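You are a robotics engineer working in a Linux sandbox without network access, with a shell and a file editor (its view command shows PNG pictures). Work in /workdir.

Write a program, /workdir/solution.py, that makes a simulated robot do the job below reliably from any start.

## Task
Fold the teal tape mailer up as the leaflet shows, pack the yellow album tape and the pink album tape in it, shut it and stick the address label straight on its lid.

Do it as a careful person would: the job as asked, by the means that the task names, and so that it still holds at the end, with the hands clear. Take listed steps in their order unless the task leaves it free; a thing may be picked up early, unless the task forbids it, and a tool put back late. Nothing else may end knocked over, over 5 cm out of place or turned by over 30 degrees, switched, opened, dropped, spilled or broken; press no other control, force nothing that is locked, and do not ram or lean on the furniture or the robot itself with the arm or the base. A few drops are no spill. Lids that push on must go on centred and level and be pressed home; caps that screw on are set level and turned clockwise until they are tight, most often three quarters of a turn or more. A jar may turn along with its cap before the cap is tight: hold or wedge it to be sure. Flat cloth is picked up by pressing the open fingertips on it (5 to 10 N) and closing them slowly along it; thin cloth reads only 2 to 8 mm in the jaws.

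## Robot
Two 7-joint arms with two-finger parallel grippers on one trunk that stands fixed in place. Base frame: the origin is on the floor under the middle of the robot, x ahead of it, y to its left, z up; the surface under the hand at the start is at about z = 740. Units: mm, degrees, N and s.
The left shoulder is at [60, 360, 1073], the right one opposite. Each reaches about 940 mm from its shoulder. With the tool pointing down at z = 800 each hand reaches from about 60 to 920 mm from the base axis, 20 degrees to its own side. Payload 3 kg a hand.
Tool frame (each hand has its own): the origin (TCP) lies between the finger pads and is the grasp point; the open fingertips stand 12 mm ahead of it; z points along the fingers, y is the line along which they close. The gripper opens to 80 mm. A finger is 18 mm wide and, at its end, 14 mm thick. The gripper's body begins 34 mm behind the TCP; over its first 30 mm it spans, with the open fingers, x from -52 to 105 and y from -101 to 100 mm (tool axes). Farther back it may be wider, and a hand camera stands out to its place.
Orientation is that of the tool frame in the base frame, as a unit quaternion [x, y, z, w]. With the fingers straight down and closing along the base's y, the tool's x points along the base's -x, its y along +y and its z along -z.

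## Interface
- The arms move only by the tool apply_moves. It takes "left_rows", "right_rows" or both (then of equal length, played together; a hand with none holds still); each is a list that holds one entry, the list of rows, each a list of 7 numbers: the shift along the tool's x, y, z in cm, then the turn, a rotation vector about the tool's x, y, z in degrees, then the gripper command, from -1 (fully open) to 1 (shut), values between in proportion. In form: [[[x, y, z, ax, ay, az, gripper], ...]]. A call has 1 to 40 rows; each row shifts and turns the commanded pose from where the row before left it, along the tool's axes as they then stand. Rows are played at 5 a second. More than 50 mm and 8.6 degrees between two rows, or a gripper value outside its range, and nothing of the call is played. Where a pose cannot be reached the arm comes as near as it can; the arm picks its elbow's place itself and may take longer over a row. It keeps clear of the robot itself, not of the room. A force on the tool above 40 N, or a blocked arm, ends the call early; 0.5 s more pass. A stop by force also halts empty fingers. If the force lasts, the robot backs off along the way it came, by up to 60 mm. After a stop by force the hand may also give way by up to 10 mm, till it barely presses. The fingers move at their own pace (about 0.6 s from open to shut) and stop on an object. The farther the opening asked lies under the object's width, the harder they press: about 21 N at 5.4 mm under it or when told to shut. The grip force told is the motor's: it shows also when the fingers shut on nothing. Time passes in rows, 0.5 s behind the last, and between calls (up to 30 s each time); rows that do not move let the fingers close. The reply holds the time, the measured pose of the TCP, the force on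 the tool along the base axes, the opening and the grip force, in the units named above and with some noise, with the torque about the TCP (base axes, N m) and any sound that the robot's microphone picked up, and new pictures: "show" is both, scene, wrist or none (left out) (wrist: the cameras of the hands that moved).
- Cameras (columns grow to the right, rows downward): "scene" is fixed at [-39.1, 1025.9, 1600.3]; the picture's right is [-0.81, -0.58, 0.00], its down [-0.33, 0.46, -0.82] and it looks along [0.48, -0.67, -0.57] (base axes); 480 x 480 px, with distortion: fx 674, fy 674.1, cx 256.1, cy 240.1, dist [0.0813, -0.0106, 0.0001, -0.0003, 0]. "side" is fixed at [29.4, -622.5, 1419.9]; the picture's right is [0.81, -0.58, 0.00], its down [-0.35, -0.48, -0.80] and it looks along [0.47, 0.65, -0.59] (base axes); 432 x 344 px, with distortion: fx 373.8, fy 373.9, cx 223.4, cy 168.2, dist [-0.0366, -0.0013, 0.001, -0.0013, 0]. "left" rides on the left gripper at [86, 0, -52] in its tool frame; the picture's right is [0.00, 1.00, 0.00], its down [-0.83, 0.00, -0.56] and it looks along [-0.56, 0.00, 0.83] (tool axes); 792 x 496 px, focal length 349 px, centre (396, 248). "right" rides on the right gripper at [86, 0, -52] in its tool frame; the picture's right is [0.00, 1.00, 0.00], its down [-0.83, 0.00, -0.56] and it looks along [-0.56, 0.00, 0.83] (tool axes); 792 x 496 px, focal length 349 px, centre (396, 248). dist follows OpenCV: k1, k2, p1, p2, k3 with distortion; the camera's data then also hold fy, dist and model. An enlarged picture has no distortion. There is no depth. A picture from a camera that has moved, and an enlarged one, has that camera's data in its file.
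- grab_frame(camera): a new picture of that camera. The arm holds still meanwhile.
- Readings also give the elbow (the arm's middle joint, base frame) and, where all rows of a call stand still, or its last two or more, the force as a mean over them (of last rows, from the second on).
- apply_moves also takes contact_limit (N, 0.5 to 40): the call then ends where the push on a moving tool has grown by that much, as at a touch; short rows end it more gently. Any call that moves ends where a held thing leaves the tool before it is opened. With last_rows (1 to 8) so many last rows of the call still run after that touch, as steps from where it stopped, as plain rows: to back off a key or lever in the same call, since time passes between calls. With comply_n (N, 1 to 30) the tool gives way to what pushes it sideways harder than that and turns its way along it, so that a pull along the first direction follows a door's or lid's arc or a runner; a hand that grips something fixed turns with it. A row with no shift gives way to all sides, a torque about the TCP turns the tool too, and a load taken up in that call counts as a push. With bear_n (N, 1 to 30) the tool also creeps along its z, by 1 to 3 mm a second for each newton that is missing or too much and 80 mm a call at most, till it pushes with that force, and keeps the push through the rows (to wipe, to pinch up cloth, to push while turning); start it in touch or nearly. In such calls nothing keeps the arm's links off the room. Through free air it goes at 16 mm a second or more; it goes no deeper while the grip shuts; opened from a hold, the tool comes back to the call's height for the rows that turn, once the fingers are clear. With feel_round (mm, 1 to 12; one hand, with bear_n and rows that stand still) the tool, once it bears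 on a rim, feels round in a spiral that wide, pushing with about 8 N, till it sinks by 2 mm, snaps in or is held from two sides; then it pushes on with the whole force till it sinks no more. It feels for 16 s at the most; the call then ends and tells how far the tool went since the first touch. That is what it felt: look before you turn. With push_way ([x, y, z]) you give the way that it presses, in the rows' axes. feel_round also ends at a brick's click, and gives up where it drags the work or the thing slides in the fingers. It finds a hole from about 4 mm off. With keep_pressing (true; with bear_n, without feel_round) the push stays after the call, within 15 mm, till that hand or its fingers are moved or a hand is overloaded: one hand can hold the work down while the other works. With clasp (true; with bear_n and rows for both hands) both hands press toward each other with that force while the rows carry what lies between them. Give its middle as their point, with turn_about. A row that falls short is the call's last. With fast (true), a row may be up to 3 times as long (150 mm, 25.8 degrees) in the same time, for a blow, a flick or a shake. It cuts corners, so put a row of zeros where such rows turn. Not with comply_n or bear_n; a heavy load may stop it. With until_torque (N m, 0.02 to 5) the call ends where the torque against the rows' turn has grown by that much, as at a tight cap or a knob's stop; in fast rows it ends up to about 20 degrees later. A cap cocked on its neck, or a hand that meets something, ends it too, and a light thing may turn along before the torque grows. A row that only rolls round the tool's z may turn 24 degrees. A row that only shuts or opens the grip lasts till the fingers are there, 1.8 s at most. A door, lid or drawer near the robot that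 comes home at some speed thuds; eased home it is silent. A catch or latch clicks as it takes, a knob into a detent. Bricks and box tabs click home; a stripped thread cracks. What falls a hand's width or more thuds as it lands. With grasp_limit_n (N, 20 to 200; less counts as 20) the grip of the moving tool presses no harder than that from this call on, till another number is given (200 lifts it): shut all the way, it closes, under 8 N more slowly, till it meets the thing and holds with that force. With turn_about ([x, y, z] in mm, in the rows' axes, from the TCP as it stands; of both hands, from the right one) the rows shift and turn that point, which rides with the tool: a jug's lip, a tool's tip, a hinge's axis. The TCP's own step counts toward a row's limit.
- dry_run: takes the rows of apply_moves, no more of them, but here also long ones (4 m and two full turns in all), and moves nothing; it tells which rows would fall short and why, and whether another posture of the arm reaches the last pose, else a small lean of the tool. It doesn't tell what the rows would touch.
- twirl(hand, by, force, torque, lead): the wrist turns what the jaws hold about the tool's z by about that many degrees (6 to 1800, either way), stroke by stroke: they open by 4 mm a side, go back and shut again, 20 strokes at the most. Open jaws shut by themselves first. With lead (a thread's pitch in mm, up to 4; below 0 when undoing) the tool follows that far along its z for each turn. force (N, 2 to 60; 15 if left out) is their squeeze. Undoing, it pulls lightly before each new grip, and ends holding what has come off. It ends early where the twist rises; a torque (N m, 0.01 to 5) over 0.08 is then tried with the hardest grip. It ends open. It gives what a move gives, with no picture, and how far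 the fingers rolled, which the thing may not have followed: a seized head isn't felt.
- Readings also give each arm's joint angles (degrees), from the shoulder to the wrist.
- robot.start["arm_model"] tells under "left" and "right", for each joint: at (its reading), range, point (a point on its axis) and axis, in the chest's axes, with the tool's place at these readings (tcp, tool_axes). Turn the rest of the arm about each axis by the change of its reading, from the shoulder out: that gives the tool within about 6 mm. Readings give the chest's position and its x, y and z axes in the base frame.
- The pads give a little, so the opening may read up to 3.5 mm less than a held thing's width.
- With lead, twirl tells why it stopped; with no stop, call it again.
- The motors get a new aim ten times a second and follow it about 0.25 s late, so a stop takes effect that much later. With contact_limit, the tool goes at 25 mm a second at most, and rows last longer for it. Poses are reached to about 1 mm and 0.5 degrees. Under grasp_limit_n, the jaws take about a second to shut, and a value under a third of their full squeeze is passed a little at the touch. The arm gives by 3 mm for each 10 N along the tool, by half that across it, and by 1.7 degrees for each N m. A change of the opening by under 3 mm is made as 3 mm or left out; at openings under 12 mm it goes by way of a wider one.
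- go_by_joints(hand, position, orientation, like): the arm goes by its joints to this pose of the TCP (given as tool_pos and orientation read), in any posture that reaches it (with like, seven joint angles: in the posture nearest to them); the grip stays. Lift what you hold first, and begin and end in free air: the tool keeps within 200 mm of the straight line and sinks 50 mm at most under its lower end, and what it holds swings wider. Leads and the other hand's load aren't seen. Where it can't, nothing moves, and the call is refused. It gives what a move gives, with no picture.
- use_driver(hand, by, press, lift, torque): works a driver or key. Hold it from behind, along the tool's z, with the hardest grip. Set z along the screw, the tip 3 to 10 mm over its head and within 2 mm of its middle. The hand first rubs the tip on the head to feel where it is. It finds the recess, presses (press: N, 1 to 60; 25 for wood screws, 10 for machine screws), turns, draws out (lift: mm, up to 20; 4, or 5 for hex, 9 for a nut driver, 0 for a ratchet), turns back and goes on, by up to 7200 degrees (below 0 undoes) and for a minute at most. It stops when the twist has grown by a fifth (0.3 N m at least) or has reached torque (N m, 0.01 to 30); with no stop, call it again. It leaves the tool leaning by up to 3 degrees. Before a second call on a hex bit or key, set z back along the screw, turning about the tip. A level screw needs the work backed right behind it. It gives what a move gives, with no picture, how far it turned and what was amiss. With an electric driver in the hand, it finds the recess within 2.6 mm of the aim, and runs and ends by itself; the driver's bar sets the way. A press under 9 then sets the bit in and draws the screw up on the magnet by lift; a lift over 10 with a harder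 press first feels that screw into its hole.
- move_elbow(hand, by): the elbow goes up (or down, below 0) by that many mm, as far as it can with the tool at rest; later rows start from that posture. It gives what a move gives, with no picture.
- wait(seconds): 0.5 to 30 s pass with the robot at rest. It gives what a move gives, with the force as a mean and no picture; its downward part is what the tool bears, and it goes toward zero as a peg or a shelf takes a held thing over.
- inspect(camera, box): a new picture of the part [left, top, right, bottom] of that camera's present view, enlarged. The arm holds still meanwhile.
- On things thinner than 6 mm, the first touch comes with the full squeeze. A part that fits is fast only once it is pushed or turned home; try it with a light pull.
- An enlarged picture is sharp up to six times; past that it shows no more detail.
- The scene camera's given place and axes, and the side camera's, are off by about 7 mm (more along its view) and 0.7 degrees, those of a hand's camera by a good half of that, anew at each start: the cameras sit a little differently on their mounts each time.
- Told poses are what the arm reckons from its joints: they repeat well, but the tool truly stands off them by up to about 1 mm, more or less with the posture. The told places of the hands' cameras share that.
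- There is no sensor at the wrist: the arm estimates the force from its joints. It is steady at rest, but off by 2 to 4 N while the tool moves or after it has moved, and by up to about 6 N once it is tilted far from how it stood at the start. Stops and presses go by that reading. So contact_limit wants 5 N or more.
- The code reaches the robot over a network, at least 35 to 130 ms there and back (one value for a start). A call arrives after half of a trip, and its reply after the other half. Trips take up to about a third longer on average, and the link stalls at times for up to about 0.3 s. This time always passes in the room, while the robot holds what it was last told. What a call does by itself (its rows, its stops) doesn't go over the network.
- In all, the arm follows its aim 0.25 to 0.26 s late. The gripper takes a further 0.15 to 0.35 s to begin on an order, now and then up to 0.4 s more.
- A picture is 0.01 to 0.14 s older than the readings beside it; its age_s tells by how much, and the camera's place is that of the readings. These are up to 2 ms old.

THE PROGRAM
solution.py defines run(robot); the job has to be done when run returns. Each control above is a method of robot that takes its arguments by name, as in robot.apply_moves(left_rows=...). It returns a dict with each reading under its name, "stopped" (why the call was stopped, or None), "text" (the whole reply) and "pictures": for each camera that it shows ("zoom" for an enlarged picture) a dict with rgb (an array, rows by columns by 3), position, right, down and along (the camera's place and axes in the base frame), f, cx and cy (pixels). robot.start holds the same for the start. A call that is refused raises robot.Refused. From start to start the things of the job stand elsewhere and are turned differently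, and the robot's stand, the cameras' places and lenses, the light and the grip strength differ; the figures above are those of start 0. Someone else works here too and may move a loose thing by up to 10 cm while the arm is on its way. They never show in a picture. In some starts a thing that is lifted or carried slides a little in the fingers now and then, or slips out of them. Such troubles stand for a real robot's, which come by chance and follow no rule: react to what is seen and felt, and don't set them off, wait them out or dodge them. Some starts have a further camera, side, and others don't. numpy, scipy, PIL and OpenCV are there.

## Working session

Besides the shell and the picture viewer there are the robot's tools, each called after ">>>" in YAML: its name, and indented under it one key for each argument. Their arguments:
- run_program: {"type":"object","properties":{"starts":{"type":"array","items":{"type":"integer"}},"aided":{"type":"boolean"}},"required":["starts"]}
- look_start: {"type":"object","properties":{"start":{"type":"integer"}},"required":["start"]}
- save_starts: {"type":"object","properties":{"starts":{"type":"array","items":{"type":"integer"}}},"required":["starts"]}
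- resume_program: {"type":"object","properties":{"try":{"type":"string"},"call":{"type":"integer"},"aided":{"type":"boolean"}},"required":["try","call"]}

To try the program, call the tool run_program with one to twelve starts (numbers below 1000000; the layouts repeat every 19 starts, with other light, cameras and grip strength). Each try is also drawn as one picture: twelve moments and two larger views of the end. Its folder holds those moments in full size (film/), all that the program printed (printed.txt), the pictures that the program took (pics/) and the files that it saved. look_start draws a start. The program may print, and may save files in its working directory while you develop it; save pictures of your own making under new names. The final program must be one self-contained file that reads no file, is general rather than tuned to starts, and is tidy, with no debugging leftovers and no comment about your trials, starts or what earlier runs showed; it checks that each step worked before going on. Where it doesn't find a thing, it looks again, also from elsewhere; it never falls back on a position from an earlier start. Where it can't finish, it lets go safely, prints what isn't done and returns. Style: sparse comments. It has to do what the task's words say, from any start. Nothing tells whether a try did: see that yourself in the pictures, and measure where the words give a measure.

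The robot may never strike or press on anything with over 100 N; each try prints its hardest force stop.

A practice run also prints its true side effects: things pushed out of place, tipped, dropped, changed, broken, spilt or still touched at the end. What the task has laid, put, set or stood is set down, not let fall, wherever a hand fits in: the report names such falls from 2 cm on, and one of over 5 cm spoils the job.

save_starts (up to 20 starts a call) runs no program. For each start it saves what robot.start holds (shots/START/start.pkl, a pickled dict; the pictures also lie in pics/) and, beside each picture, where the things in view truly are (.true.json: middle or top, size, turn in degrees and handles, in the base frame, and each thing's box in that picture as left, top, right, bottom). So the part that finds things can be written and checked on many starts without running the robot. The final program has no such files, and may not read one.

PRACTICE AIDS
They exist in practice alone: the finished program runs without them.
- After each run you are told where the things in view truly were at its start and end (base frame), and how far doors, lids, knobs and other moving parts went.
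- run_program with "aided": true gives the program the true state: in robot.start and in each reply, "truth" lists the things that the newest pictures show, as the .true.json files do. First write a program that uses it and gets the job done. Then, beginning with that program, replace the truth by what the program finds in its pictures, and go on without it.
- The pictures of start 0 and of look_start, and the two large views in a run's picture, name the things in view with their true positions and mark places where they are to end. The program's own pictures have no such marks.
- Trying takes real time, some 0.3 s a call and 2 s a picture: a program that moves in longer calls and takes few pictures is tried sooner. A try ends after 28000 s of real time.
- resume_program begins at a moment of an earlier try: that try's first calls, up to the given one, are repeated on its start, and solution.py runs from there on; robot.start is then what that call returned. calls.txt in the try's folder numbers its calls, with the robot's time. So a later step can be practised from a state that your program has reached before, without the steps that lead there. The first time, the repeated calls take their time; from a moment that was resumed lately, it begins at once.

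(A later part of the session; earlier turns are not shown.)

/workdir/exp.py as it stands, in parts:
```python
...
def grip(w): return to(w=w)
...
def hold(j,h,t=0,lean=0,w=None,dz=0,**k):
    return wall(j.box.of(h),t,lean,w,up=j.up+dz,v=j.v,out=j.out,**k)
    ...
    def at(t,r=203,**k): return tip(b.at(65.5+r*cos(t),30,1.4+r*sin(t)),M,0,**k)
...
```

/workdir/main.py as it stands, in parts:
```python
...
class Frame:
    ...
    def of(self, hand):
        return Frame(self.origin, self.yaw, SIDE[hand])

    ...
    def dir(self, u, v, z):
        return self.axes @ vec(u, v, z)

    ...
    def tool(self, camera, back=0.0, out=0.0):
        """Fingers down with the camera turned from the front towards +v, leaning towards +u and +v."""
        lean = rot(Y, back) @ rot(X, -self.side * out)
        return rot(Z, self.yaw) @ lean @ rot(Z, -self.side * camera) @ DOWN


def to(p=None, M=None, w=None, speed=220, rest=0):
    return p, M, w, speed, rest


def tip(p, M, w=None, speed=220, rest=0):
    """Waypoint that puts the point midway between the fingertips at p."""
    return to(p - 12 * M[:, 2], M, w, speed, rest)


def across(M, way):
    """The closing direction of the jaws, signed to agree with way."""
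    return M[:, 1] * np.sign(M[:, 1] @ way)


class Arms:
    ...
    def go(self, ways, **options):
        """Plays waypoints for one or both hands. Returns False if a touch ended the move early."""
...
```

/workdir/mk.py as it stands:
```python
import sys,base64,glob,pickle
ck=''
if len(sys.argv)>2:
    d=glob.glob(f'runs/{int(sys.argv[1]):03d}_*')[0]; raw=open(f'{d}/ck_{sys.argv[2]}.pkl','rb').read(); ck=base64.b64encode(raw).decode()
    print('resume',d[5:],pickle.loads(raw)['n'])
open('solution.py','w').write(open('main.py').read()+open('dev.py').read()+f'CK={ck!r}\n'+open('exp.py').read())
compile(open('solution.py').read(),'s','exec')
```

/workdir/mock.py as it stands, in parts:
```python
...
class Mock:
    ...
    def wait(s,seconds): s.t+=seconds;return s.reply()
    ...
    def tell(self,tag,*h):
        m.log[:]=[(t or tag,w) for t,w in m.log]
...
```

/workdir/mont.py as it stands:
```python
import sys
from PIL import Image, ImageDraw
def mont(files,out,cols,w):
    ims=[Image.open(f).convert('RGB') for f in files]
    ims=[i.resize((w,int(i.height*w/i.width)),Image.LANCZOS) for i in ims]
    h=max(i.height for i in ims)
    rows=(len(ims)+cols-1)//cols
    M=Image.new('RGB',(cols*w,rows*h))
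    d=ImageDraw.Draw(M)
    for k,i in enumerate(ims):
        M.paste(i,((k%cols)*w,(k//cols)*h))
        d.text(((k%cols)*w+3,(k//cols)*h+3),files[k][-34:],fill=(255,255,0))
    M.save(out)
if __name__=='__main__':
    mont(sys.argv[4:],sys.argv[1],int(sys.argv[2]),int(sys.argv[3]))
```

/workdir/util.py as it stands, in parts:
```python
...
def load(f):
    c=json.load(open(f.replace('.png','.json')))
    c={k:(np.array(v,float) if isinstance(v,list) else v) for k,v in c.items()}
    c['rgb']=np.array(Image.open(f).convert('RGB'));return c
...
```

>>> resume_program:
  try: "041_start0"
  call: 52
  aided: true

```text
start 0: the program ran to its end; ended at 169 s after 42 calls; force stops 0; side effects: tape mailer front is still touched; tape mailer right side is still touched; tape mailer right inner is still touched; tape mailer left back ear is still touched; picture: runs/045_start0/film.png
truly, at the start (base frame, mm): teal tape mailer middle [568.0, 45.0, 741.0], turned -91.0 degrees; yellow album tape middle [468.0, -349.0, 783.0], turned -136.0 degrees; teal tape mailer inside top [572.0, 45.0, 743.0], turned -91.0 degrees; pink album tape middle [516.0, -400.0, 783.0], turned -136.0 degrees; address label middle [470.0, 382.0, 815.0], turned -85.0 degrees; teal tape mailer left wall top middle [572.0, 198.0, 741.0], turned to 0.0 degrees (shut 90.0, open 0.0); teal tape mailer left outer wall middle [571.0, 164.0, 741.0], turned to -0.0 degrees (shut 90.0, open 0.0); teal tape mailer left inner wall middle [573.0, 231.0, 741.0], turned to 0.0 degrees (shut 90.0, open 0.0); teal tape mailer left back ear middle [657.0, 153.0, 741.0], turned to 0.0 degrees (shut 90.0, open 0.0); teal tape mailer left front ear middle [485.0, 156.0, 741.0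], turned to -0.0 degrees (shut 90.0, open 0.0); tape holder middle [492.0, -375.0, 751.0], turned -136.0 degrees; teal tape mailer left lid wing middle [744.0, 140.0, 741.0], turned to 0.0 degrees (shut 90.0, open 0.0); mailer leaflet middle [766.0, 390.0, 873.0], turned -88.0 degrees; teal tape mailer back wall middle [656.0, 43.0, 741.0], turned to -0.0 degrees (shut 90.0, open 0.0); label feeder middle [508.0, 385.0, 777.0], turned -85.0 degrees; teal tape mailer front wall middle [482.0, 47.0, 741.0], turned to 0.0 degrees (shut 90.0, open 0.0)
truly, at the end (base frame, mm): teal tape mailer middle [473.0, 27.0, 743.0], turned -90.0 degrees; yellow album tape middle [468.0, -349.0, 783.0], turned -136.0 degrees; teal tape mailer inside top [477.0, 27.0, 744.0], turned -90.0 degrees; pink album tape middle [516.0, -400.0, 783.0], turned -136.0 degrees; teal tape mailer right inner wall middle [474.0, -55.0, 776.0], turned to 111.4 degrees (shut 90.0, open 0.0); teal tape mailer right outer wall middle [474.0, -62.0, 773.0], turned to 90.0 degrees (shut 90.0, open 0.0); teal tape mailer right wall top middle [474.0, -58.0, 805.0], turned to 68.6 degrees (shut 90.0, open 0.0); teal tape mailer right front ear middle [443.0, -58.0, 772.0], turned to 89.6 degrees (shut 90.0, open 0.0); teal tape mailer right back ear middle [505.0, -59.0, 771.0], turned to 89.6 degrees (shut 90.0, open 0.0); teal tape mailer left front ear middle [419.0, 137.0, 773.0], turned to 0.0 degrees (shut 90.0, open 0.0); teal tape mailer front wall middle [418.0, 27.0, 774.0], turned to 91.4 degrees (shut 90.0, open 0.0); teal tape mailer left outer wall middle [474.0, 146.0, 743.0], turned to 0.8 degrees (shut 90.0, open 0.0); teal tape mailer left back ear middle [506.0, 116.0, 771.0], turned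 to 79.3 degrees (shut 90.0, open 0.0); teal tape mailer right lid wing middle [530.0, -73.0, 858.0], turned to -0.9 degrees (shut 90.0, open 0.0); teal tape mailer left wall top middle [474.0, 179.0, 744.0], turned to -0.0 degrees (shut 90.0, open 0.0); teal tape mailer back wall middle [530.0, 26.0, 772.0], turned to 91.0 degrees (shut 90.0, open 0.0)
truly, parts that move: teal tape mailer left wall top turns from 90 (shut) to 0 (open) degrees: 0 at the start, 0 to 0 on the way, -0 at the end; teal tape mailer left outer wall turns from 90 (shut) to 0 (open) degrees: -0 at the start, -0 to 1.1 on the way, 0.8 at the end; teal tape mailer left inner wall turns from 90 (shut) to 0 (open) degrees: 0 at the start, 0 to 0 on the way, -0 at the end; teal tape mailer left back ear turns from 90 (shut) to 0 (open) degrees: 0 at the start, 0 to 132.2 on the way, 79.3 at the end; teal tape mailer left front ear turns from 90 (shut) to 0 (open) degrees: -0 at the start, -0 to -0 on the way, 0 at the end; teal tape mailer left lid wing turns from 90 (shut) to 0 (open) degrees: 0 at the start, -20.7 to 0 on the way, -6.1 at the end; teal tape mailer back wall turns from 90 (shut) to 0 (open) degrees: -0 at the start, -0 to 92.4 on the way, 91 at the end; teal tape mailer front wall turns from 90 (shut) to 0 (open) degrees: 0 at the start, 0 to 92.5 on the way, 91.4 at the end
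) F(-0,-1,-1) w0.0 L(-31.4,70.5,89.7) F(1,0,4) w2.9 box(13,1,35) y1 t35 fw=64 lbe=74 rbe=111 rfe=110 riw=8 row=99 rwt=11
flat #75 t139 R(-59.4,-205.5,110.0) F(-0,-1,-2) w0.0 L(-65.3,69.0,21.6) F(-1,0,6) w2.9 box(2,-1,1) y0 t0 bw=63 fw=64 lbe=74 rfe=80 row=51
[ck q4 #75]
u90 #76 t143 L(-59.3,69.4,24.8) F(-1,-1,2) w2.9 R(66.4,-30.6,202.9) F(0,-0,-2) w0.0 box(1,0,2) y0 t0 bw=89 fw=81 lbe=74 lid=2
u103 #77 t145 L(-59.5,69.5,24.4) F(-2,-0,1) w2.9 R(21.3,-30.9,198.6) F(1,-0,-0) w0.0 box(0,0,6) y0 t5 bw=92 fw=86 lbe=74 lid=9
lean0 #78 t146 L(-57.4,69.2,24.3) F(-5,-0,0) w2.9 box(-1,-1,2) y-1 t1 bw=92 fw=90 lbe=74 lid=12 llw=-8 tuck=7
lean4 #79 t147 L(-55.5,69.8,25.5) F(-5,-0,2) w3.4 box(-2,-2,2) y-2 t1 bw=91 fw=91 lbe=74 lid=14 llw=-13 tuck=10
lean7 #80 t148 L(-53.4,69.5,25.1) F(-5,1,4) w3.8 box(-3,-4,2) y-4 t0 bw=92 fw=92 lbe=74 lid=11 llw=-21 tuck=10
held #81 t151 L(-52.6,69.5,26.4) F(-1,-3,6) w3.4 R(0.3,-201.5,149.0) F(1,-1,0) w0.0 box(2,-2,3) y-1 t1 bw=91 fw=92 lbe=78 llw=-6
held #82 t155 L(-52.4,69.7,26.4) F(-1,-2,6) w3.4 R(0.5,-201.2,149.1) F(1,-1,0) w0.0 box(2,-2,3) y-1 t1 bw=91 fw=92 lbe=78 llw=-6
[ck q5 #83]
r90 #84 t158 R(0.3,-125.4,90.6) F(1,-1,-1) w35.8 L(-52.3,69.8,26.4) F(-0,-1,6) w3.2 box(2,-1,3) y-1 t1 fw=92 lbe=79 rbe=89 rfe=89 riw=5 row=86 rwt=5
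v77 #85 t159 R(0.7,-103.1,90.6) F(0,-5,-3) w35.1 L(-52.1,70.2,26.7) F(-2,2,6) w3.4 box(2,-1,4) y-1 t2 fw=92 lbe=79 rbe=90 rfe=90 riw=12 row=90 rwt=20
v63 #86 t161 R(0.1,-88.9,79.9) F(0,-5,-1) w35.3 L(-52.1,70.3,26.3) F(-2,0,6) w3.4 box(2,-1,3) y-1 t1 fw=92 lbe=80 rbe=90 rfe=90 riw=11 row=90 rwt=49
v52 #87 t162 R(0.5,-77.4,64.9) F(2,-4,5) w35.4 L(-52.1,70.2,25.8) F(0,0,5) w3.2 box(3,0,2) y-1 t1 fw=92 lbe=80 rbe=90 rfe=90 riw=22 row=90 rwt=68
v47 #88 t163 R(0.0,-72.7,46.0) F(0,0,2) w38.6 L(-52.5,69.9,25.8) F(0,0,6) w3.6 box(3,0,2) y-1 t1 bw=91 fw=91 lbe=81 rbe=90 rfe=90 riw=57 row=90 rwt=69
v52 #89 t164 R(0.4,-75.5,38.5) F(-1,2,2) w33.0 L(-52.5,69.7,25.9) F(0,0,6) w3.5 box(3,-1,3) y0 t1 bw=91 fw=91 lbe=82 rbe=90 rfe=90 riw=72 row=90 rwt=69
v57 #90 t165 R(0.3,-77.7,33.3) F(0,1,2) w27.3 L(-52.5,69.6,25.9) F(0,0,6) w3.5 box(3,-1,3) y0 t1 bw=91 fw=91 lbe=82 rbe=90 rfe=90 riw=83 row=90 rwt=70
[ck down #90]
sq16 #91 t167 R(-0.2,-84.8,27.8) F(-1,2,1) w15.0 L(-52.5,69.6,26.0) F(0,0,6) w3.5 box(4,-1,3) y0 t1 fw=91 lbe=82 rbe=90 rfe=90 riw=105 row=90 rwt=70
sq #93 t169 R(-0.4,-85.3,27.8) F(-1,-0,0) w9.2 L(-52.4,69.8,26.3) F(0,1,6) w3.4 box(3,0,3) y0 t1 fw=91 lbe=79 rbe=90 rfe=90 riw=111 row=90 rwt=69
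[ck rolled #94]
```

```bash
cd /workdir; head -22 runs/045*/printed.txt | cut -c1-170
```

```text
pinch #53 t90 L(-56.9,69.6,24.7) F(2,-0,1) w2.9 R(-56.6,-59.9,35.0) F(-4,-2,0) w2.7 box(1,0,2) y1 t0 bw=74 fw=88 lbe=74
rel #54 t95 L(-59.8,70.3,23.7) F(-0,-0,3) w2.9 R(-69.1,-129.8,120.4) F(0,-0,-1) w0.0 box(1,0,2) y0 t0 bw=73 fw=79 lbe=74
[ck q2 #54]
be #55 t98 R(60.9,-105.0,38.7) F(1,0,0) w79.9 box(1,0,2) y0 t0 bw=73 fw=79 lbe=74
be1 #56 t100 R(-4.7,-90.7,40.4) F(3,-2,-0) w60.3 box(0,-1,2) y0 t0 fw=80 lbe=74 rbe=66
beo #57 t103 R(43.7,-150.3,42.4) F(-0,-1,-0) w0.0 box(1,0,2) y0 t0 fw=79 lbe=74 rbe=30
be45 #58 t104 R(54.6,-118.9,40.4) F(1,-1,-1) w0.0 box(2,0,2) y1 t0 fw=79 lbe=74 rbe=52
be90 #59 t106 R(31.9,-99.7,44.0) F(0,-1,-0) w0.0 box(0,-1,2) y0 t0 fw=79 lbe=74 rbe=90
be140 #60 t108 R(34.1,-71.6,44.6) F(-1,-1,1) w0.0 box(1,0,2) y1 t0 bw=76 fw=79 lbe=74 rbe=134
bef #62 t112 R(0.0,-110.5,89.8) F(0,-0,-3) w0.0 box(1,0,2) y0 t0 fw=79 lbe=74 rbe=76
fe10 #64 t116 R(-63.1,-121.4,40.2) F(-1,-1,-1) w0.0 box(4,1,2) y2 t0 fw=79 lbe=74 rbe=76 rfe=14
fe45 #65 t117 R(-44.0,-121.8,40.0) F(-2,1,0) w0.0 box(6,4,2) y4 t0 fw=79 lbe=74 rbe=76 rfe=34
fe90 #66 t118 R(-21.2,-100.0,40.2) F(0,-1,0) w0.0 box(3,1,2) y2 t0 fw=79 lbe=74 rbe=76 rfe=88
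fe150 #67 t119 R(-28.2,-67.0,40.3) F(0,-3,-1) w0.0 box(1,0,2) y1 t0 bw=73 fw=79 lbe=74 rbe=76 rfe=142
fef #69 t124 R(0.0,-110.6,89.6) F(0,2,-1) w0.0 box(1,0,2) y0 t0 fw=79 lbe=74 rbe=76 rfe=80
[ck q3 #69]
tilt #70 t127 R(-90.0,-200.7,90.2) F(1,1,-0) w0.0 L(-31.9,69.7,89.5) F(-1,-0,2) w2.9 box(11,0,35) y0 t35 bw=68 fw=65 lbe=74 rfe=80
l #72 t133 R(43.4,-74.3,133.8) F(-0,-1,-1) w0.0 L(-31.4,70.5,89.7) F(1,0,4) w2.9 box(13,1,35) y1 t35 fw=64 lbe=74 rbe=111 rfe=110 riw=8 row=99 rwt=11
flat #75 t139 R(-59.4,-205.5,110.0) F(-0,-1,-2) w0.0 L(-65.3,69.0,21.6) F(-1,0,6) w2.9 box(2,-1,1) y0 t0 bw=63 fw=64 lbe=74 rfe=80 row=51
[ck q4 #75]
u90 #76 t143 L(-59.3,69.4,24.8) F(-1,-1,2) w2.9 R(66.4,-30.6,202.9) F(0,-0,-2) w0.0 box(1,0,2) y0 t0 bw=89 fw=81 lbe=74 lid=2
u103 #77 t145 L(-59.5,69.5,24.4) F(-2,-0,1) w2.9 R(21.3,-30.9,198.6) F(1,-0,-0) w0.0 box(0,0,6) y0 t5 bw=92 fw=86 lbe=74 lid=9
```

```bash
cd /workdir
cat > e1.py <<'E'
def experiment(j):
    A,B='left','right'; a,b=j.box.of(A),j.box.of(B); M=b.tool(0)
    j.go({B:[grip(18),to(rest=2),to(w=11,rest=3)]}); j.tell('op',B)
    for z in (23,20,18,16,14):
        j.go({B:[tip(b.at(0,85.3,z),M,speed=10)]}); j.tell(f'z{z}',B)
    j.go({B:[to(w=0,rest=4)]}); j.tell('sq',B); print(j.arms.last['text'][-600:])
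    j.mark('pressed')
    j.go({B:[grip(40),to(rest=2),tip(b.at(0,85,90),M,speed=80)]}); j.tell('up',B)
    j.arms.wait(5); j.tell('up',B)
    j.go({B:[tip(b.at(-10,40,110),M,80)]}); j.snap(B); j.tell('up',B)
E
cat s1.py s2.py s3.py e1.py > exp.py; python3 mk.py 45 rolled
```

```text
resume 045_start0 94
```

>>> resume_program:
  try: "045_start0"
  call: 94
  aided: true

```text
start 0: the program ran to its end; ended at 189 s after 11 calls; force stops 0; side effects: tape mailer front is still touched; tape mailer left back ear is still touched; picture: runs/046_start0/film.png
truly, at the start (base frame, mm): teal tape mailer middle [568.0, 45.0, 741.0], turned -91.0 degrees; yellow album tape middle [468.0, -349.0, 783.0], turned -136.0 degrees; teal tape mailer inside top [572.0, 45.0, 743.0], turned -91.0 degrees; pink album tape middle [516.0, -400.0, 783.0], turned -136.0 degrees; address label middle [470.0, 382.0, 815.0], turned -85.0 degrees; teal tape mailer left wall top middle [572.0, 198.0, 741.0], turned to 0.0 degrees (shut 90.0, open 0.0); teal tape mailer left outer wall middle [571.0, 164.0, 741.0], turned to -0.0 degrees (shut 90.0, open 0.0); teal tape mailer left inner wall middle [573.0, 231.0, 741.0], turned to 0.0 degrees (shut 90.0, open 0.0); teal tape mailer left back ear middle [657.0, 153.0, 741.0], turned to 0.0 degrees (shut 90.0, open 0.0); teal tape mailer left front ear middle [485.0, 156.0, 741.0], turned to -0.0 degrees (shut 90.0, open 0.0); tape holder middle [492.0, -375.0, 751.0], turned -136.0 degrees; teal tape mailer left lid wing middle [744.0, 140.0, 741.0], turned to 0.0 degrees (shut 90.0, open 0.0); mailer leaflet middle [766.0, 390.0, 873.0], turned -88.0 degrees; teal tape mailer back wall middle [656.0,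 43.0, 741.0], turned to -0.0 degrees (shut 90.0, open 0.0); label feeder middle [508.0, 385.0, 777.0], turned -85.0 degrees; teal tape mailer front wall middle [482.0, 47.0, 741.0], turned to 0.0 degrees (shut 90.0, open 0.0)
truly, at the end (base frame, mm): teal tape mailer middle [473.0, 27.0, 743.0], turned -90.0 degrees; yellow album tape middle [468.0, -349.0, 783.0], turned -136.0 degrees; teal tape mailer inside top [477.0, 27.0, 744.0], turned -90.0 degrees; pink album tape middle [516.0, -400.0, 783.0], turned -136.0 degrees; address label middle [470.0, 382.0, 815.0], turned -85.0 degrees; teal tape mailer left front ear middle [418.0, 137.0, 773.0], turned to 0.0 degrees (shut 90.0, open 0.0); teal tape mailer right inner wall middle [474.0, -38.0, 797.0], turned to 72.9 degrees (shut 90.0, open 0.0); teal tape mailer front wall middle [418.0, 27.0, 774.0], turned to 91.7 degrees (shut 90.0, open 0.0); teal tape mailer left outer wall middle [473.0, 146.0, 743.0], turned to 0.8 degrees (shut 90.0, open 0.0); teal tape mailer right wall top middle [474.0, -68.0, 806.0], turned to 48.3 degrees (shut 90.0, open 0.0); teal tape mailer lid middle [530.0, 27.0, 857.0], turned to 0.8 degrees (shut 90.0, open 0.0); teal tape mailer left back ear middle [505.0, 116.0, 771.0], turned to 80.7 degrees (shut 90.0, open 0.0); teal tape mailer right lid wing middle [530.0, -73.0, 858.0], turned to -0.8 degrees (shut 90.0, open 0.0); teal tape mailer left wall top middle [473.0, 180.0, 744.0], turned to -0.0 degrees (shut 90.0, open 0.0); teal tape mailer right front ear middle [443.0, -58.0, 772.0], turned to 89.2 degrees (shut 90.0, open 0.0); teal tape mailer right outer wall middle [474.0, -66.0, 773.0], turned to 81.9 degrees (shut 90.0, open 0.0)
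truly, parts that move: teal tape mailer left wall top turns from 90 (shut) to 0 (open) degrees: 0 at the start, 0 to 0 on the way, -0 at the end; teal tape mailer left outer wall turns from 90 (shut) to 0 (open) degrees: -0 at the start, -0 to 1.1 on the way, 0.8 at the end; teal tape mailer left inner wall turns from 90 (shut) to 0 (open) degrees: 0 at the start, 0 to 0 on the way, -0 at the end; teal tape mailer left back ear turns from 90 (shut) to 0 (open) degrees: 0 at the start, 0 to 82 on the way, 80.7 at the end; teal tape mailer left front ear turns from 90 (shut) to 0 (open) degrees: -0 at the start, -0 to -0 on the way, 0 at the end; teal tape mailer left lid wing turns from 90 (shut) to 0 (open) degrees: 0 at the start, -20.7 to 0 on the way, -6.1 at the end; teal tape mailer back wall turns from 90 (shut) to 0 (open) degrees: -0 at the start, -0 to 92.4 on the way, 91 at the end; teal tape mailer front wall turns from 90 (shut) to 0 (open) degrees: 0 at the start, 0 to 92.5 on the way, 91.7 at the end
op #95 t172 R(-0.2,-84.5,27.5) F(-1,1,0) w11.8 box(4,-1,3) y0 t1 fw=91 lbe=80 rbe=90 rfe=90 riw=110 row=90 rwt=66
z23 #96 t174 R(-0.2,-85.3,22.5) F(-2,2,0) w11.5 box(4,-1,3) y0 t1 bw=91 fw=91 lbe=80 rbe=90 rfe=90 riw=112 row=90 rwt=66
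z20 #97 t174 R(-0.1,-85.2,21.6) F(-4,1,6) w11.3 box(4,-1,3) y0 t1 bw=91 fw=91 lbe=80 rbe=90 rfe=90 riw=112 row=90 rwt=66
z18 #98 t175 R(-0.2,-85.1,21.1) F(-5,-1,11) w11.3 box(4,-1,2) y0 t1 bw=91 fw=91 lbe=80 rbe=90 rfe=90 riw=108 row=90 rwt=69
z16 #99 t176 R(-0.2,-84.7,20.6) F(-7,-2,16) w11.3 box(4,-1,2) y0 t1 bw=91 fw=91 lbe=80 rbe=90 rfe=90 riw=108 row=90 rwt=70
z14 #100 t177 R(-0.2,-84.6,20.4) F(-7,-3,19) w11.3 box(4,-1,2) y0 t1 bw=91 fw=91 lbe=80 rbe=90 rfe=90 riw=108 row=90 rwt=70
sq #101 t178 R(-0.1,-84.6,20.4) F(-7,-3,20) w10.5 box(4,0,2) y0 t1 bw=91 fw=91 lbe=80 rbe=90 rfe=90 riw=108 row=90 rwt=70
int angles: [-57.8, 76.4, 66.1, 141.3, -89.5, 43.6, -12.6]
left_elbow: [291.9, 585.9, 1115.1]
right_tool_pos: [469.9, -57.6, 772.4]
right_orientation: [0.0, 1.0, 0.002, 0.0]
right_force: [-7.0, -2.8, 19.7]
right_mean force: [-7.2, -2.7, 19.57]
right_moment: [0.07, 0.06, 0.13]
right_width: 10.5
right_grip_force: 21.3
right_joint angles: [-23.9, 48.9, 54.8, 127.9, -67.6, 41.4, 80.3]
right_elbow: [334.0, -406.9, 1244.8]
right joints allow a turn about the tool's z of: [130.0, -290.0]
chest position: [-0.4, -0.2, 1073.0]
chest axes: [[1.0, 0.0, 0.0004], [0.0, 1.0, 0.0001], [-0.0004, -0.0001, 1.0]]
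[ck pressed #101]
up #102 t182 R(0.5,-85.4,88.9) F(1,-1,-0) w40.2 box(3,0,3) y0 t1 fw=92 lbe=80 rbe=89 rfe=89 riw=74 row=82 rwt=49
up #103 t188 R(0.4,-85.0,89.2) F(1,-1,-0) w40.2 box(3,0,3) y0 t1 fw=92 lbe=80 rbe=89 rfe=89 riw=73 row=82 rwt=48
up #105 t189 R(-9.8,-40.1,109.3) F(-1,-2,-0) w79.9 box(3,0,3) y0 t1 fw=92 lbe=81 rfe=89 riw=73 row=82 rwt=48
```

```bash
cd /workdir
cat > e1.py <<'E'
def experiment(j):
    A,B='left','right'; a,b=j.box.of(A),j.box.of(B); M=b.tool(0)
    def t(tag):
        j.tell(tag,B); print('   ',[(x['name'][-10:],x['now']) for x in j.robot.truth if 'now' in x and 'right' in x['name'] and 'wall' in x['name']])
    for z in (24,21,18,15,12):
        j.go({B:[tip(b.at(0,85.3,z),M,speed=10)]}); t(f'z{z}')
    j.mark('pressed')
    j.go({B:[grip(40),to(rest=2),tip(b.at(0,85,90),M,speed=80)]}); j.tell('up',B)
    j.go({B:[tip(b.at(-10,40,110),M,80)]}); j.snap(B); j.tell('up',B)
E
cat s1.py s2.py s3.py e1.py > exp.py; python3 mk.py 45 rolled
```

```text
resume 045_start0 94
```

>>> resume_program:
  try: "045_start0"
  call: 94
  aided: true

```text
start 0: the program ran to its end; ended at 178 s after 8 calls; force stops 0; side effects: tape mailer front is still touched; tape mailer left back ear is still touched; picture: runs/047_start0/film.png
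truly, at the start (base frame, mm): teal tape mailer middle [568.0, 45.0, 741.0], turned -91.0 degrees; yellow album tape middle [468.0, -349.0, 783.0], turned -136.0 degrees; teal tape mailer inside top [572.0, 45.0, 743.0], turned -91.0 degrees; pink album tape middle [516.0, -400.0, 783.0], turned -136.0 degrees; address label middle [470.0, 382.0, 815.0], turned -85.0 degrees; teal tape mailer left wall top middle [572.0, 198.0, 741.0], turned to 0.0 degrees (shut 90.0, open 0.0); teal tape mailer left outer wall middle [571.0, 164.0, 741.0], turned to -0.0 degrees (shut 90.0, open 0.0); teal tape mailer left inner wall middle [573.0, 231.0, 741.0], turned to 0.0 degrees (shut 90.0, open 0.0); teal tape mailer left back ear middle [657.0, 153.0, 741.0], turned to 0.0 degrees (shut 90.0, open 0.0); teal tape mailer left front ear middle [485.0, 156.0, 741.0], turned to -0.0 degrees (shut 90.0, open 0.0); tape holder middle [492.0, -375.0, 751.0], turned -136.0 degrees; teal tape mailer left lid wing middle [744.0, 140.0, 741.0], turned to 0.0 degrees (shut 90.0, open 0.0); mailer leaflet middle [766.0, 390.0, 873.0], turned -88.0 degrees; teal tape mailer back wall middle [656.0, 43.0, 741.0], turned to -0.0 degrees (shut 90.0, open 0.0); label feeder middle [508.0, 385.0, 777.0], turned -85.0 degrees; teal tape mailer front wall middle [482.0, 47.0, 741.0], turned to 0.0 degrees (shut 90.0, open 0.0)
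truly, at the end (base frame, mm): teal tape mailer middle [473.0, 27.0, 743.0], turned -90.0 degrees; yellow album tape middle [468.0, -349.0, 783.0], turned -136.0 degrees; teal tape mailer inside top [477.0, 27.0, 744.0], turned -90.0 degrees; pink album tape middle [516.0, -400.0, 783.0], turned -136.0 degrees; address label middle [470.0, 382.0, 815.0], turned -85.0 degrees; teal tape mailer left front ear middle [418.0, 136.0, 773.0], turned to 0.0 degrees (shut 90.0, open 0.0); teal tape mailer right inner wall middle [475.0, -37.0, 796.0], turned to 74.0 degrees (shut 90.0, open 0.0); teal tape mailer front wall middle [418.0, 27.0, 775.0], turned to 91.7 degrees (shut 90.0, open 0.0); teal tape mailer right wall top middle [475.0, -67.0, 806.0], turned to 48.0 degrees (shut 90.0, open 0.0); teal tape mailer left outer wall middle [473.0, 146.0, 743.0], turned to 0.8 degrees (shut 90.0, open 0.0); teal tape mailer lid middle [530.0, 27.0, 858.0], turned to 0.8 degrees (shut 90.0, open 0.0); teal tape mailer left back ear middle [505.0, 116.0, 771.0], turned to 80.4 degrees (shut 90.0, open 0.0); teal tape mailer right lid wing middle [531.0, -73.0, 858.0], turned to -0.8 degrees (shut 90.0, open 0.0); teal tape mailer left wall top middle [473.0, 179.0, 744.0], turned to -0.0 degrees (shut 90.0, open 0.0); teal tape mailer right outer wall middle [474.0, -65.0, 774.0], turned to 83.0 degrees (shut 90.0, open 0.0); teal tape mailer right back ear middle [505.0, -59.0, 771.0], turned to 89.1 degrees (shut 90.0, open 0.0)
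truly, parts that move: teal tape mailer left wall top turns from 90 (shut) to 0 (open) degrees: 0 at the start, 0 to 0 on the way, -0 at the end; teal tape mailer left outer wall turns from 90 (shut) to 0 (open) degrees: -0 at the start, -0 to 0.8 on the way, 0.8 at the end; teal tape mailer left inner wall turns from 90 (shut) to 0 (open) degrees: 0 at the start, 0 to 0 on the way, 0 at the end; teal tape mailer left back ear turns from 90 (shut) to 0 (open) degrees: 0 at the start, 0 to 80.4 on the way, 80.4 at the end; teal tape mailer left front ear turns from 90 (shut) to 0 (open) degrees: -0 at the start, -0 to -0 on the way, 0 at the end; teal tape mailer left lid wing turns from 90 (shut) to 0 (open) degrees: 0 at the start, 0 to 0 on the way, 0 at the end; teal tape mailer back wall turns from 90 (shut) to 0 (open) degrees: -0 at the start, -0 to -0 on the way, -0 at the end; teal tape mailer front wall turns from 90 (shut) to 0 (open) degrees: 0 at the start, 0 to 91.7 on the way, 91.7 at the end
z24 #95 t170 R(-0.3,-85.4,27.5) F(-3,-4,11) w9.2 box(3,0,2) y0 t1 fw=91 lbe=79 rbe=90 rfe=90 riw=112 row=90 rwt=68
    [('inner wall', 111.5), ('outer wall', 90.0), ('t wall top', 68.5)]
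z21 #96 t171 R(-0.5,-85.1,27.3) F(-5,-5,17) w9.2 box(4,0,2) y0 t1 fw=91 lbe=79 rbe=90 rfe=90 riw=112 row=90 rwt=68
    [('inner wall', 111.6), ('outer wall', 90.0), ('t wall top', 68.4)]
z18 #97 t172 R(-0.5,-85.0,27.0) F(-7,-5,24) w9.2 box(4,0,2) y0 t0 fw=91 lbe=79 rbe=90 rfe=90 riw=112 row=90 rwt=68
    [('inner wall', 111.7), ('outer wall', 90.1), ('t wall top', 68.3)]
z15 #98 t173 R(0.0,-85.0,24.5) F(-7,-6,27) w9.2 box(4,0,2) y0 t0 fw=91 lbe=79 rbe=90 rfe=90 riw=112 row=90 rwt=68
    [('inner wall', 111.8), ('outer wall', 90.1), ('t wall top', 68.1)]
z12 #99 t174 R(0.3,-84.9,22.1) F(-4,-6,27) w9.2 box(4,0,2) y0 t0 fw=91 lbe=80 rbe=90 rfe=90 riw=112 row=90 rwt=68
    [('inner wall', 111.9), ('outer wall', 90.1), ('t wall top', 68.1)]
[ck pressed #99]
up #100 t177 R(0.5,-85.1,90.1) F(-0,-1,-0) w40.2 box(3,-1,3) y0 t1 fw=92 lbe=80 rbe=89 rfe=89 riw=74 row=83 rwt=48
up #102 t178 R(-9.1,-40.7,109.4) F(-1,-2,-0) w79.9 box(3,0,3) y0 t1 fw=92 lbe=80 rbe=89 riw=74 row=83 rwt=48
```

```bash
cd /workdir; python3 - <<'E'
import json,glob
for f in ['shots/0/pics/000_left.true.json']+glob.glob('shots/0/pics/*scene.true.json'):
    try: d=json.load(open(f))
    except Exception as e: print(e); continue
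    for t in (d if isinstance(d,list) else d.get('things',d)):
        if 'mailer' in t['name'] and ('left' in t['name'] or t['name'] in('teal tape mailer','teal tape mailer inside')): print({k:v for k,v in t.items() if k not in('box',)})
    break
E
ls runs/047*/pics
```

```text
{'name': 'teal tape mailer', 'centre': [568.0, 45.0, 741.0], 'size': [176.0, 113.0, 3.0], 'yaw': -91.0, 'tilt': 0, 'foot_top_z': [740.0, 743.0]}
{'name': 'teal tape mailer inside', 'top': [572.0, 45.0, 743.0], 'size': [132.0, 86.0], 'yaw': -91.0}
{'name': 'teal tape mailer left wall top', 'centre': [572.0, 198.0, 741.0], 'moves': 'turns', 'axis': [1.0, -0.02, 0.0], 'pivot': [572.0, 194.0, 741.0], 'now': 0.0, 'shut_open': [90.0, 0.0]}
{'name': 'teal tape mailer left outer wall', 'centre': [571.0, 164.0, 741.0], 'moves': 'turns', 'axis': [1.0, -0.02, 0.0], 'pivot': [570.0, 133.0, 741.0], 'now': -0.0, 'shut_open': [90.0, 0.0]}
{'name': 'teal tape mailer left inner wall', 'centre': [573.0, 231.0, 741.0], 'handles': [[573.0, 253.0, 741.0]], 'moves': 'turns', 'axis': [1.0, -0.02, 0.0], 'pivot': [572.0, 201.0, 741.0], 'now': 0.0, 'shut_open': [90.0, 0.0]}
{'name': 'teal tape mailer left back ear', 'centre': [657.0, 153.0, 741.0], 'handles': [[653.0, 172.0, 741.0]], 'moves': 'turns', 'axis': [1.0, -0.02, 0.0], 'pivot': [658.0, 128.0, 741.0], 'now': 0.0, 'shut_open': [90.0, 0.0]}
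{'name': 'teal tape mailer left front ear', 'centre': [485.0, 156.0, 741.0], 'handles': [[490.0, 176.0, 741.0]], 'moves': 'turns', 'axis': [1.0, -0.02, 0.0], 'pivot': [483.0, 132.0, 741.0], 'now': -0.0, 'shut_open': [90.0, 0.0]}
{'name': 'teal tape mailer left lid wing', 'centre': [744.0, 140.0, 741.0], 'handles': [[756.0, 162.0, 741.0]], 'moves': 'turns', 'axis': [1.0, -0.02, 0.0], 'pivot': [741.0, 118.0, 741.0], 'now': 0.0, 'shut_open': [90.0, 0.0]}
126_right.json
126_right.png
135_right.json
135_right.png
```

```bash
cd /workdir; python3 mont.py v/m.png 1 1100 $(ls runs/047*/pics/*right.png | tail -1)
```

```text
(no output)
```

View /workdir/v/m.png

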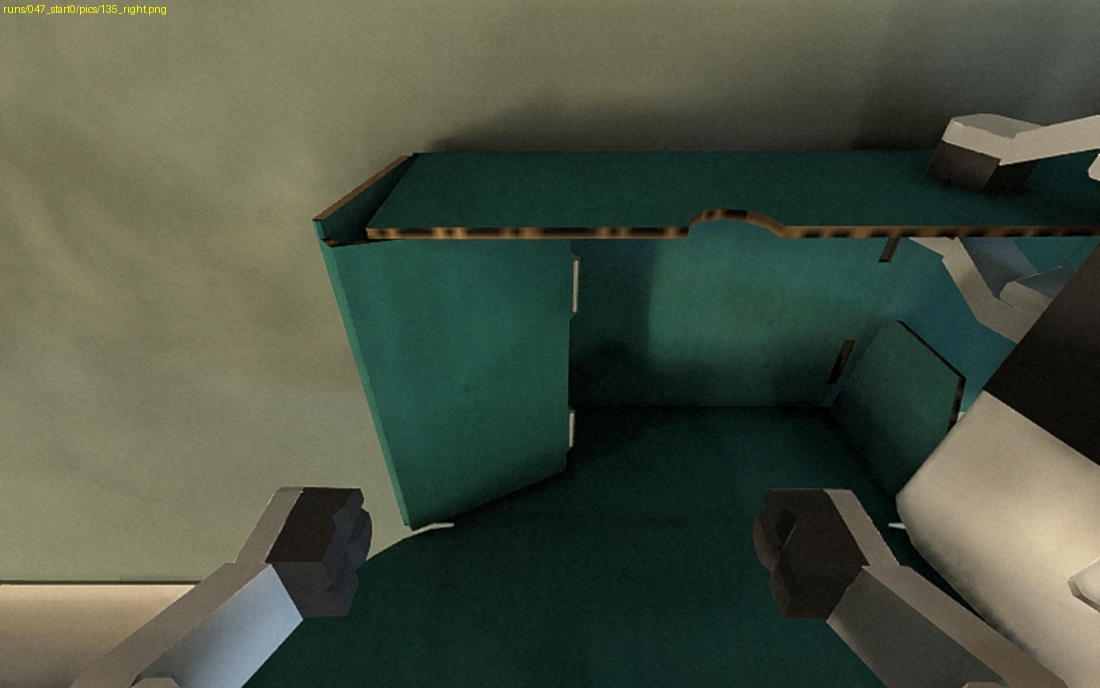

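```bash
cd /workdir
cat > e1.py <<'E'
def experiment(j):
    A,B='left','right'; a,b=j.box.of(A),j.box.of(B); M=b.tool(0)
    def inner(v,z,w,out,**k):
        M=b.tool(0,0,out); return tip(b.at(0,v,z)+(w/2+7)*across(M,b.dir(0,1,0)),M,w,**k)
    j.go({B:[inner(205,100,0,10),inner(195,68,0,10),inner(160,88,0,10,speed=100),inner(125,96,0,10,speed=80),inner(100,96,36,10,speed=60),inner(77,92,36,10,speed=50)]}); j.tell('r90',B)
    for v,z,w,o in ((68,80,36,5),(66,72,36,0),(66,66,36,0),(66,61,36,0),(66,57,36,0)):
        j.go({B:[inner(v,z,w,o,speed=20)]}); j.tell(f'z{z}',B)
    j.arms.wait(3); j.tell('w',B)
    j.go({A:[hold(j,A,0,4,speed=10)]}); j.tell('lean4',A,B)
    j.go({A:[hold(j,A,0,1.5,speed=10)]}); j.tell('lean1',A,B)
    j.snap(B)
E
cat s1.py s2.py s3.py e1.py > exp.py; python3 mk.py 45 q5
```

```text
resume 045_start0 83
```

>>> resume_program:
  try: "045_start0"
  call: 83
  aided: true

```text
start 0: the program ran to its end; ended at 169 s after 10 calls; force stops 0; side effects: tape mailer front is still touched; tape mailer right inner is still touched; tape mailer left back ear is still touched; picture: runs/048_start0/film.png
truly, at the start (base frame, mm): teal tape mailer middle [568.0, 45.0, 741.0], turned -91.0 degrees; yellow album tape middle [468.0, -349.0, 783.0], turned -136.0 degrees; teal tape mailer inside top [572.0, 45.0, 743.0], turned -91.0 degrees; pink album tape middle [516.0, -400.0, 783.0], turned -136.0 degrees; address label middle [470.0, 382.0, 815.0], turned -85.0 degrees; teal tape mailer left wall top middle [572.0, 198.0, 741.0], turned to 0.0 degrees (shut 90.0, open 0.0); teal tape mailer left outer wall middle [571.0, 164.0, 741.0], turned to -0.0 degrees (shut 90.0, open 0.0); teal tape mailer left inner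 wall middle [573.0, 231.0, 741.0], turned to 0.0 degrees (shut 90.0, open 0.0); teal tape mailer left back ear middle [657.0, 153.0, 741.0], turned to 0.0 degrees (shut 90.0, open 0.0); teal tape mailer left front ear middle [485.0, 156.0, 741.0], turned to -0.0 degrees (shut 90.0, open 0.0); tape holder middle [492.0, -375.0, 751.0], turned -136.0 degrees; teal tape mailer left lid wing middle [744.0, 140.0, 741.0], turned to 0.0 degrees (shut 90.0, open 0.0); mailer leaflet middle [766.0, 390.0, 873.0], turned -88.0 degrees; teal tape mailer back wall middle [656.0, 43.0, 741.0], turned to -0.0 degrees (shut 90.0, open 0.0); label feeder middle [508.0, 385.0, 777.0], turned -85.0 degrees; teal tape mailer front wall middle [482.0, 47.0, 741.0], turned to 0.0 degrees (shut 90.0, open 0.0)
truly, at the end (base frame, mm): teal tape mailer middle [471.0, 27.0, 742.0], turned -89.0 degrees; yellow album tape middle [468.0, -349.0, 783.0], turned -136.0 degrees; teal tape mailer inside top [475.0, 27.0, 743.0], turned -89.0 degrees; pink album tape middle [516.0, -400.0, 783.0], turned -136.0 degrees; address label middle [470.0, 382.0, 815.0], turned -85.0 degrees; teal tape mailer right wall top middle [472.0, -59.0, 803.0], turned to 77.0 degrees (shut 90.0, open 0.0); teal tape mailer left front ear middle [414.0, 136.0, 771.0], turned to 0.0 degrees (shut 90.0, open 0.0); teal tape mailer right inner wall middle [471.0, -26.0, 804.0], turned to 15.5 degrees (shut 90.0, open 0.0); teal tape mailer right outer wall middle [472.0, -62.0, 772.0], turned to 88.6 degrees (shut 90.0, open 0.0); teal tape mailer right front ear middle [442.0, -58.0, 770.0], turned to 89.5 degrees (shut 90.0, open 0.0); teal tape mailer right back ear middle [507.0, -58.0, 774.0], turned to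 89.3 degrees (shut 90.0, open 0.0); teal tape mailer front wall middle [416.0, 27.0, 772.0], turned to 92.4 degrees (shut 90.0, open 0.0); teal tape mailer left outer wall middle [469.0, 146.0, 742.0], turned to 0.5 degrees (shut 90.0, open 0.0); teal tape mailer right lid wing middle [543.0, -71.0, 857.0], turned to -0.1 degrees (shut 90.0, open 0.0); teal tape mailer left back ear middle [506.0, 119.0, 774.0], turned to 75.6 degrees (shut 90.0, open 0.0); teal tape mailer left wall top middle [469.0, 180.0, 742.0], turned to -0.0 degrees (shut 90.0, open 0.0)
truly, parts that move: teal tape mailer left wall top turns from 90 (shut) to 0 (open) degrees: 0 at the start, 0 to 0 on the way, -0 at the end; teal tape mailer left outer wall turns from 90 (shut) to 0 (open) degrees: -0 at the start, -0 to 0.5 on the way, 0.5 at the end; teal tape mailer left inner wall turns from 90 (shut) to 0 (open) degrees: 0 at the start, 0 to 0 on the way, -0 at the end; teal tape mailer left back ear turns from 90 (shut) to 0 (open) degrees: 0 at the start, 0 to 79.8 on the way, 75.6 at the end; teal tape mailer left front ear turns from 90 (shut) to 0 (open) degrees: -0 at the start, -0 to -0 on the way, 0 at the end; teal tape mailer left lid wing turns from 90 (shut) to 0 (open) degrees: 0 at the start, -20.7 to 0 on the way, -6.1 at the end; teal tape mailer back wall turns from 90 (shut) to 0 (open) degrees: -0 at the start, -0 to 92.4 on the way, 91 at the end; teal tape mailer front wall turns from 90 (shut) to 0 (open) degrees: 0 at the start, 0 to 92.5 on the way, 92.4 at the end
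r90 #84 t158 R(0.5,-103.0,86.8) F(2,-5,-2) w35.1 box(2,-1,3) y-1 t1 fw=92 lbe=79 rbe=90 rfe=90 riw=12 row=90 rwt=23
z80 #85 t160 R(0.6,-93.7,78.0) F(0,-1,2) w36.1 box(2,-1,3) y-1 t1 fw=92 lbe=80 rbe=90 rfe=90 riw=11 row=90 rwt=50
z72 #86 t161 R(0.6,-91.7,72.4) F(-0,-1,1) w36.1 box(3,-1,3) y-1 t1 fw=92 lbe=80 rbe=90 rfe=90 riw=11 row=89 rwt=68
z66 #87 t162 R(0.3,-91.1,67.0) F(0,-2,4) w35.8 box(3,-1,2) y-1 t1 fw=92 lbe=80 rbe=90 rfe=90 riw=14 row=89 rwt=76
z61 #88 t163 R(-0.1,-91.0,65.6) F(-2,-3,14) w35.7 box(3,-1,2) y-1 t1 fw=92 lbe=80 rbe=90 rfe=90 riw=16 row=89 rwt=76
z57 #89 t163 R(-0.3,-90.6,65.1) F(-5,-6,23) w35.0 box(3,-1,2) y-1 t0 fw=92 lbe=80 rbe=90 rfe=90 riw=16 row=89 rwt=77
w #90 t167 R(0.0,-90.5,65.1) F(-5,-5,23) w35.1 box(3,-1,2) y-1 t0 fw=92 lbe=80 rbe=90 rfe=90 riw=16 row=89 rwt=77
lean4 #91 t168 L(-54.6,69.7,23.9) F(4,-1,-0) w2.9 R(-0.6,-90.0,65.0) F(-6,-5,22) w35.1 box(2,0,1) y0 t0 fw=92 lbe=79 rbe=89 rfe=90 riw=16 row=89 rwt=77
lean1 #92 t168 L(-55.7,69.6,23.9) F(4,-3,-1) w2.9 R(-0.6,-89.6,65.0) F(-5,-4,22) w35.4 box(1,0,1) y1 t0 fw=92 lbe=76 rbe=89 rfe=90 riw=16 row=89 rwt=77
```

```bash
cd /workdir
cat > e1.py <<'E'
def experiment(j):
    A,B='left','right'; a,b=j.box.of(A),j.box.of(B); M=b.tool(0)
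    def t(tag):
        j.tell(tag,A,B); print('   ',[(x['name'][17:],x['now']) for x in j.robot.truth if 'now' in x and 'left' not in x['name'] and 'wall' in x['name']])
    for l in (3,0,-2,-4):
        j.go({A:[hold(j,A,0,l,speed=10,rest=2)]}); t(f'lean{l}')
    j.go({B:[tip(b.at(0,85.3,10),M,speed=10)]}); t('z10')
    j.go({B:[grip(40),to(rest=2),tip(b.at(0,85,90),M,speed=80)]}); j.tell('up',B)
E
cat s1.py s2.py s3.py e1.py > exp.py; python3 mk.py 46 pressed
```

```text
resume 046_start0 101
```

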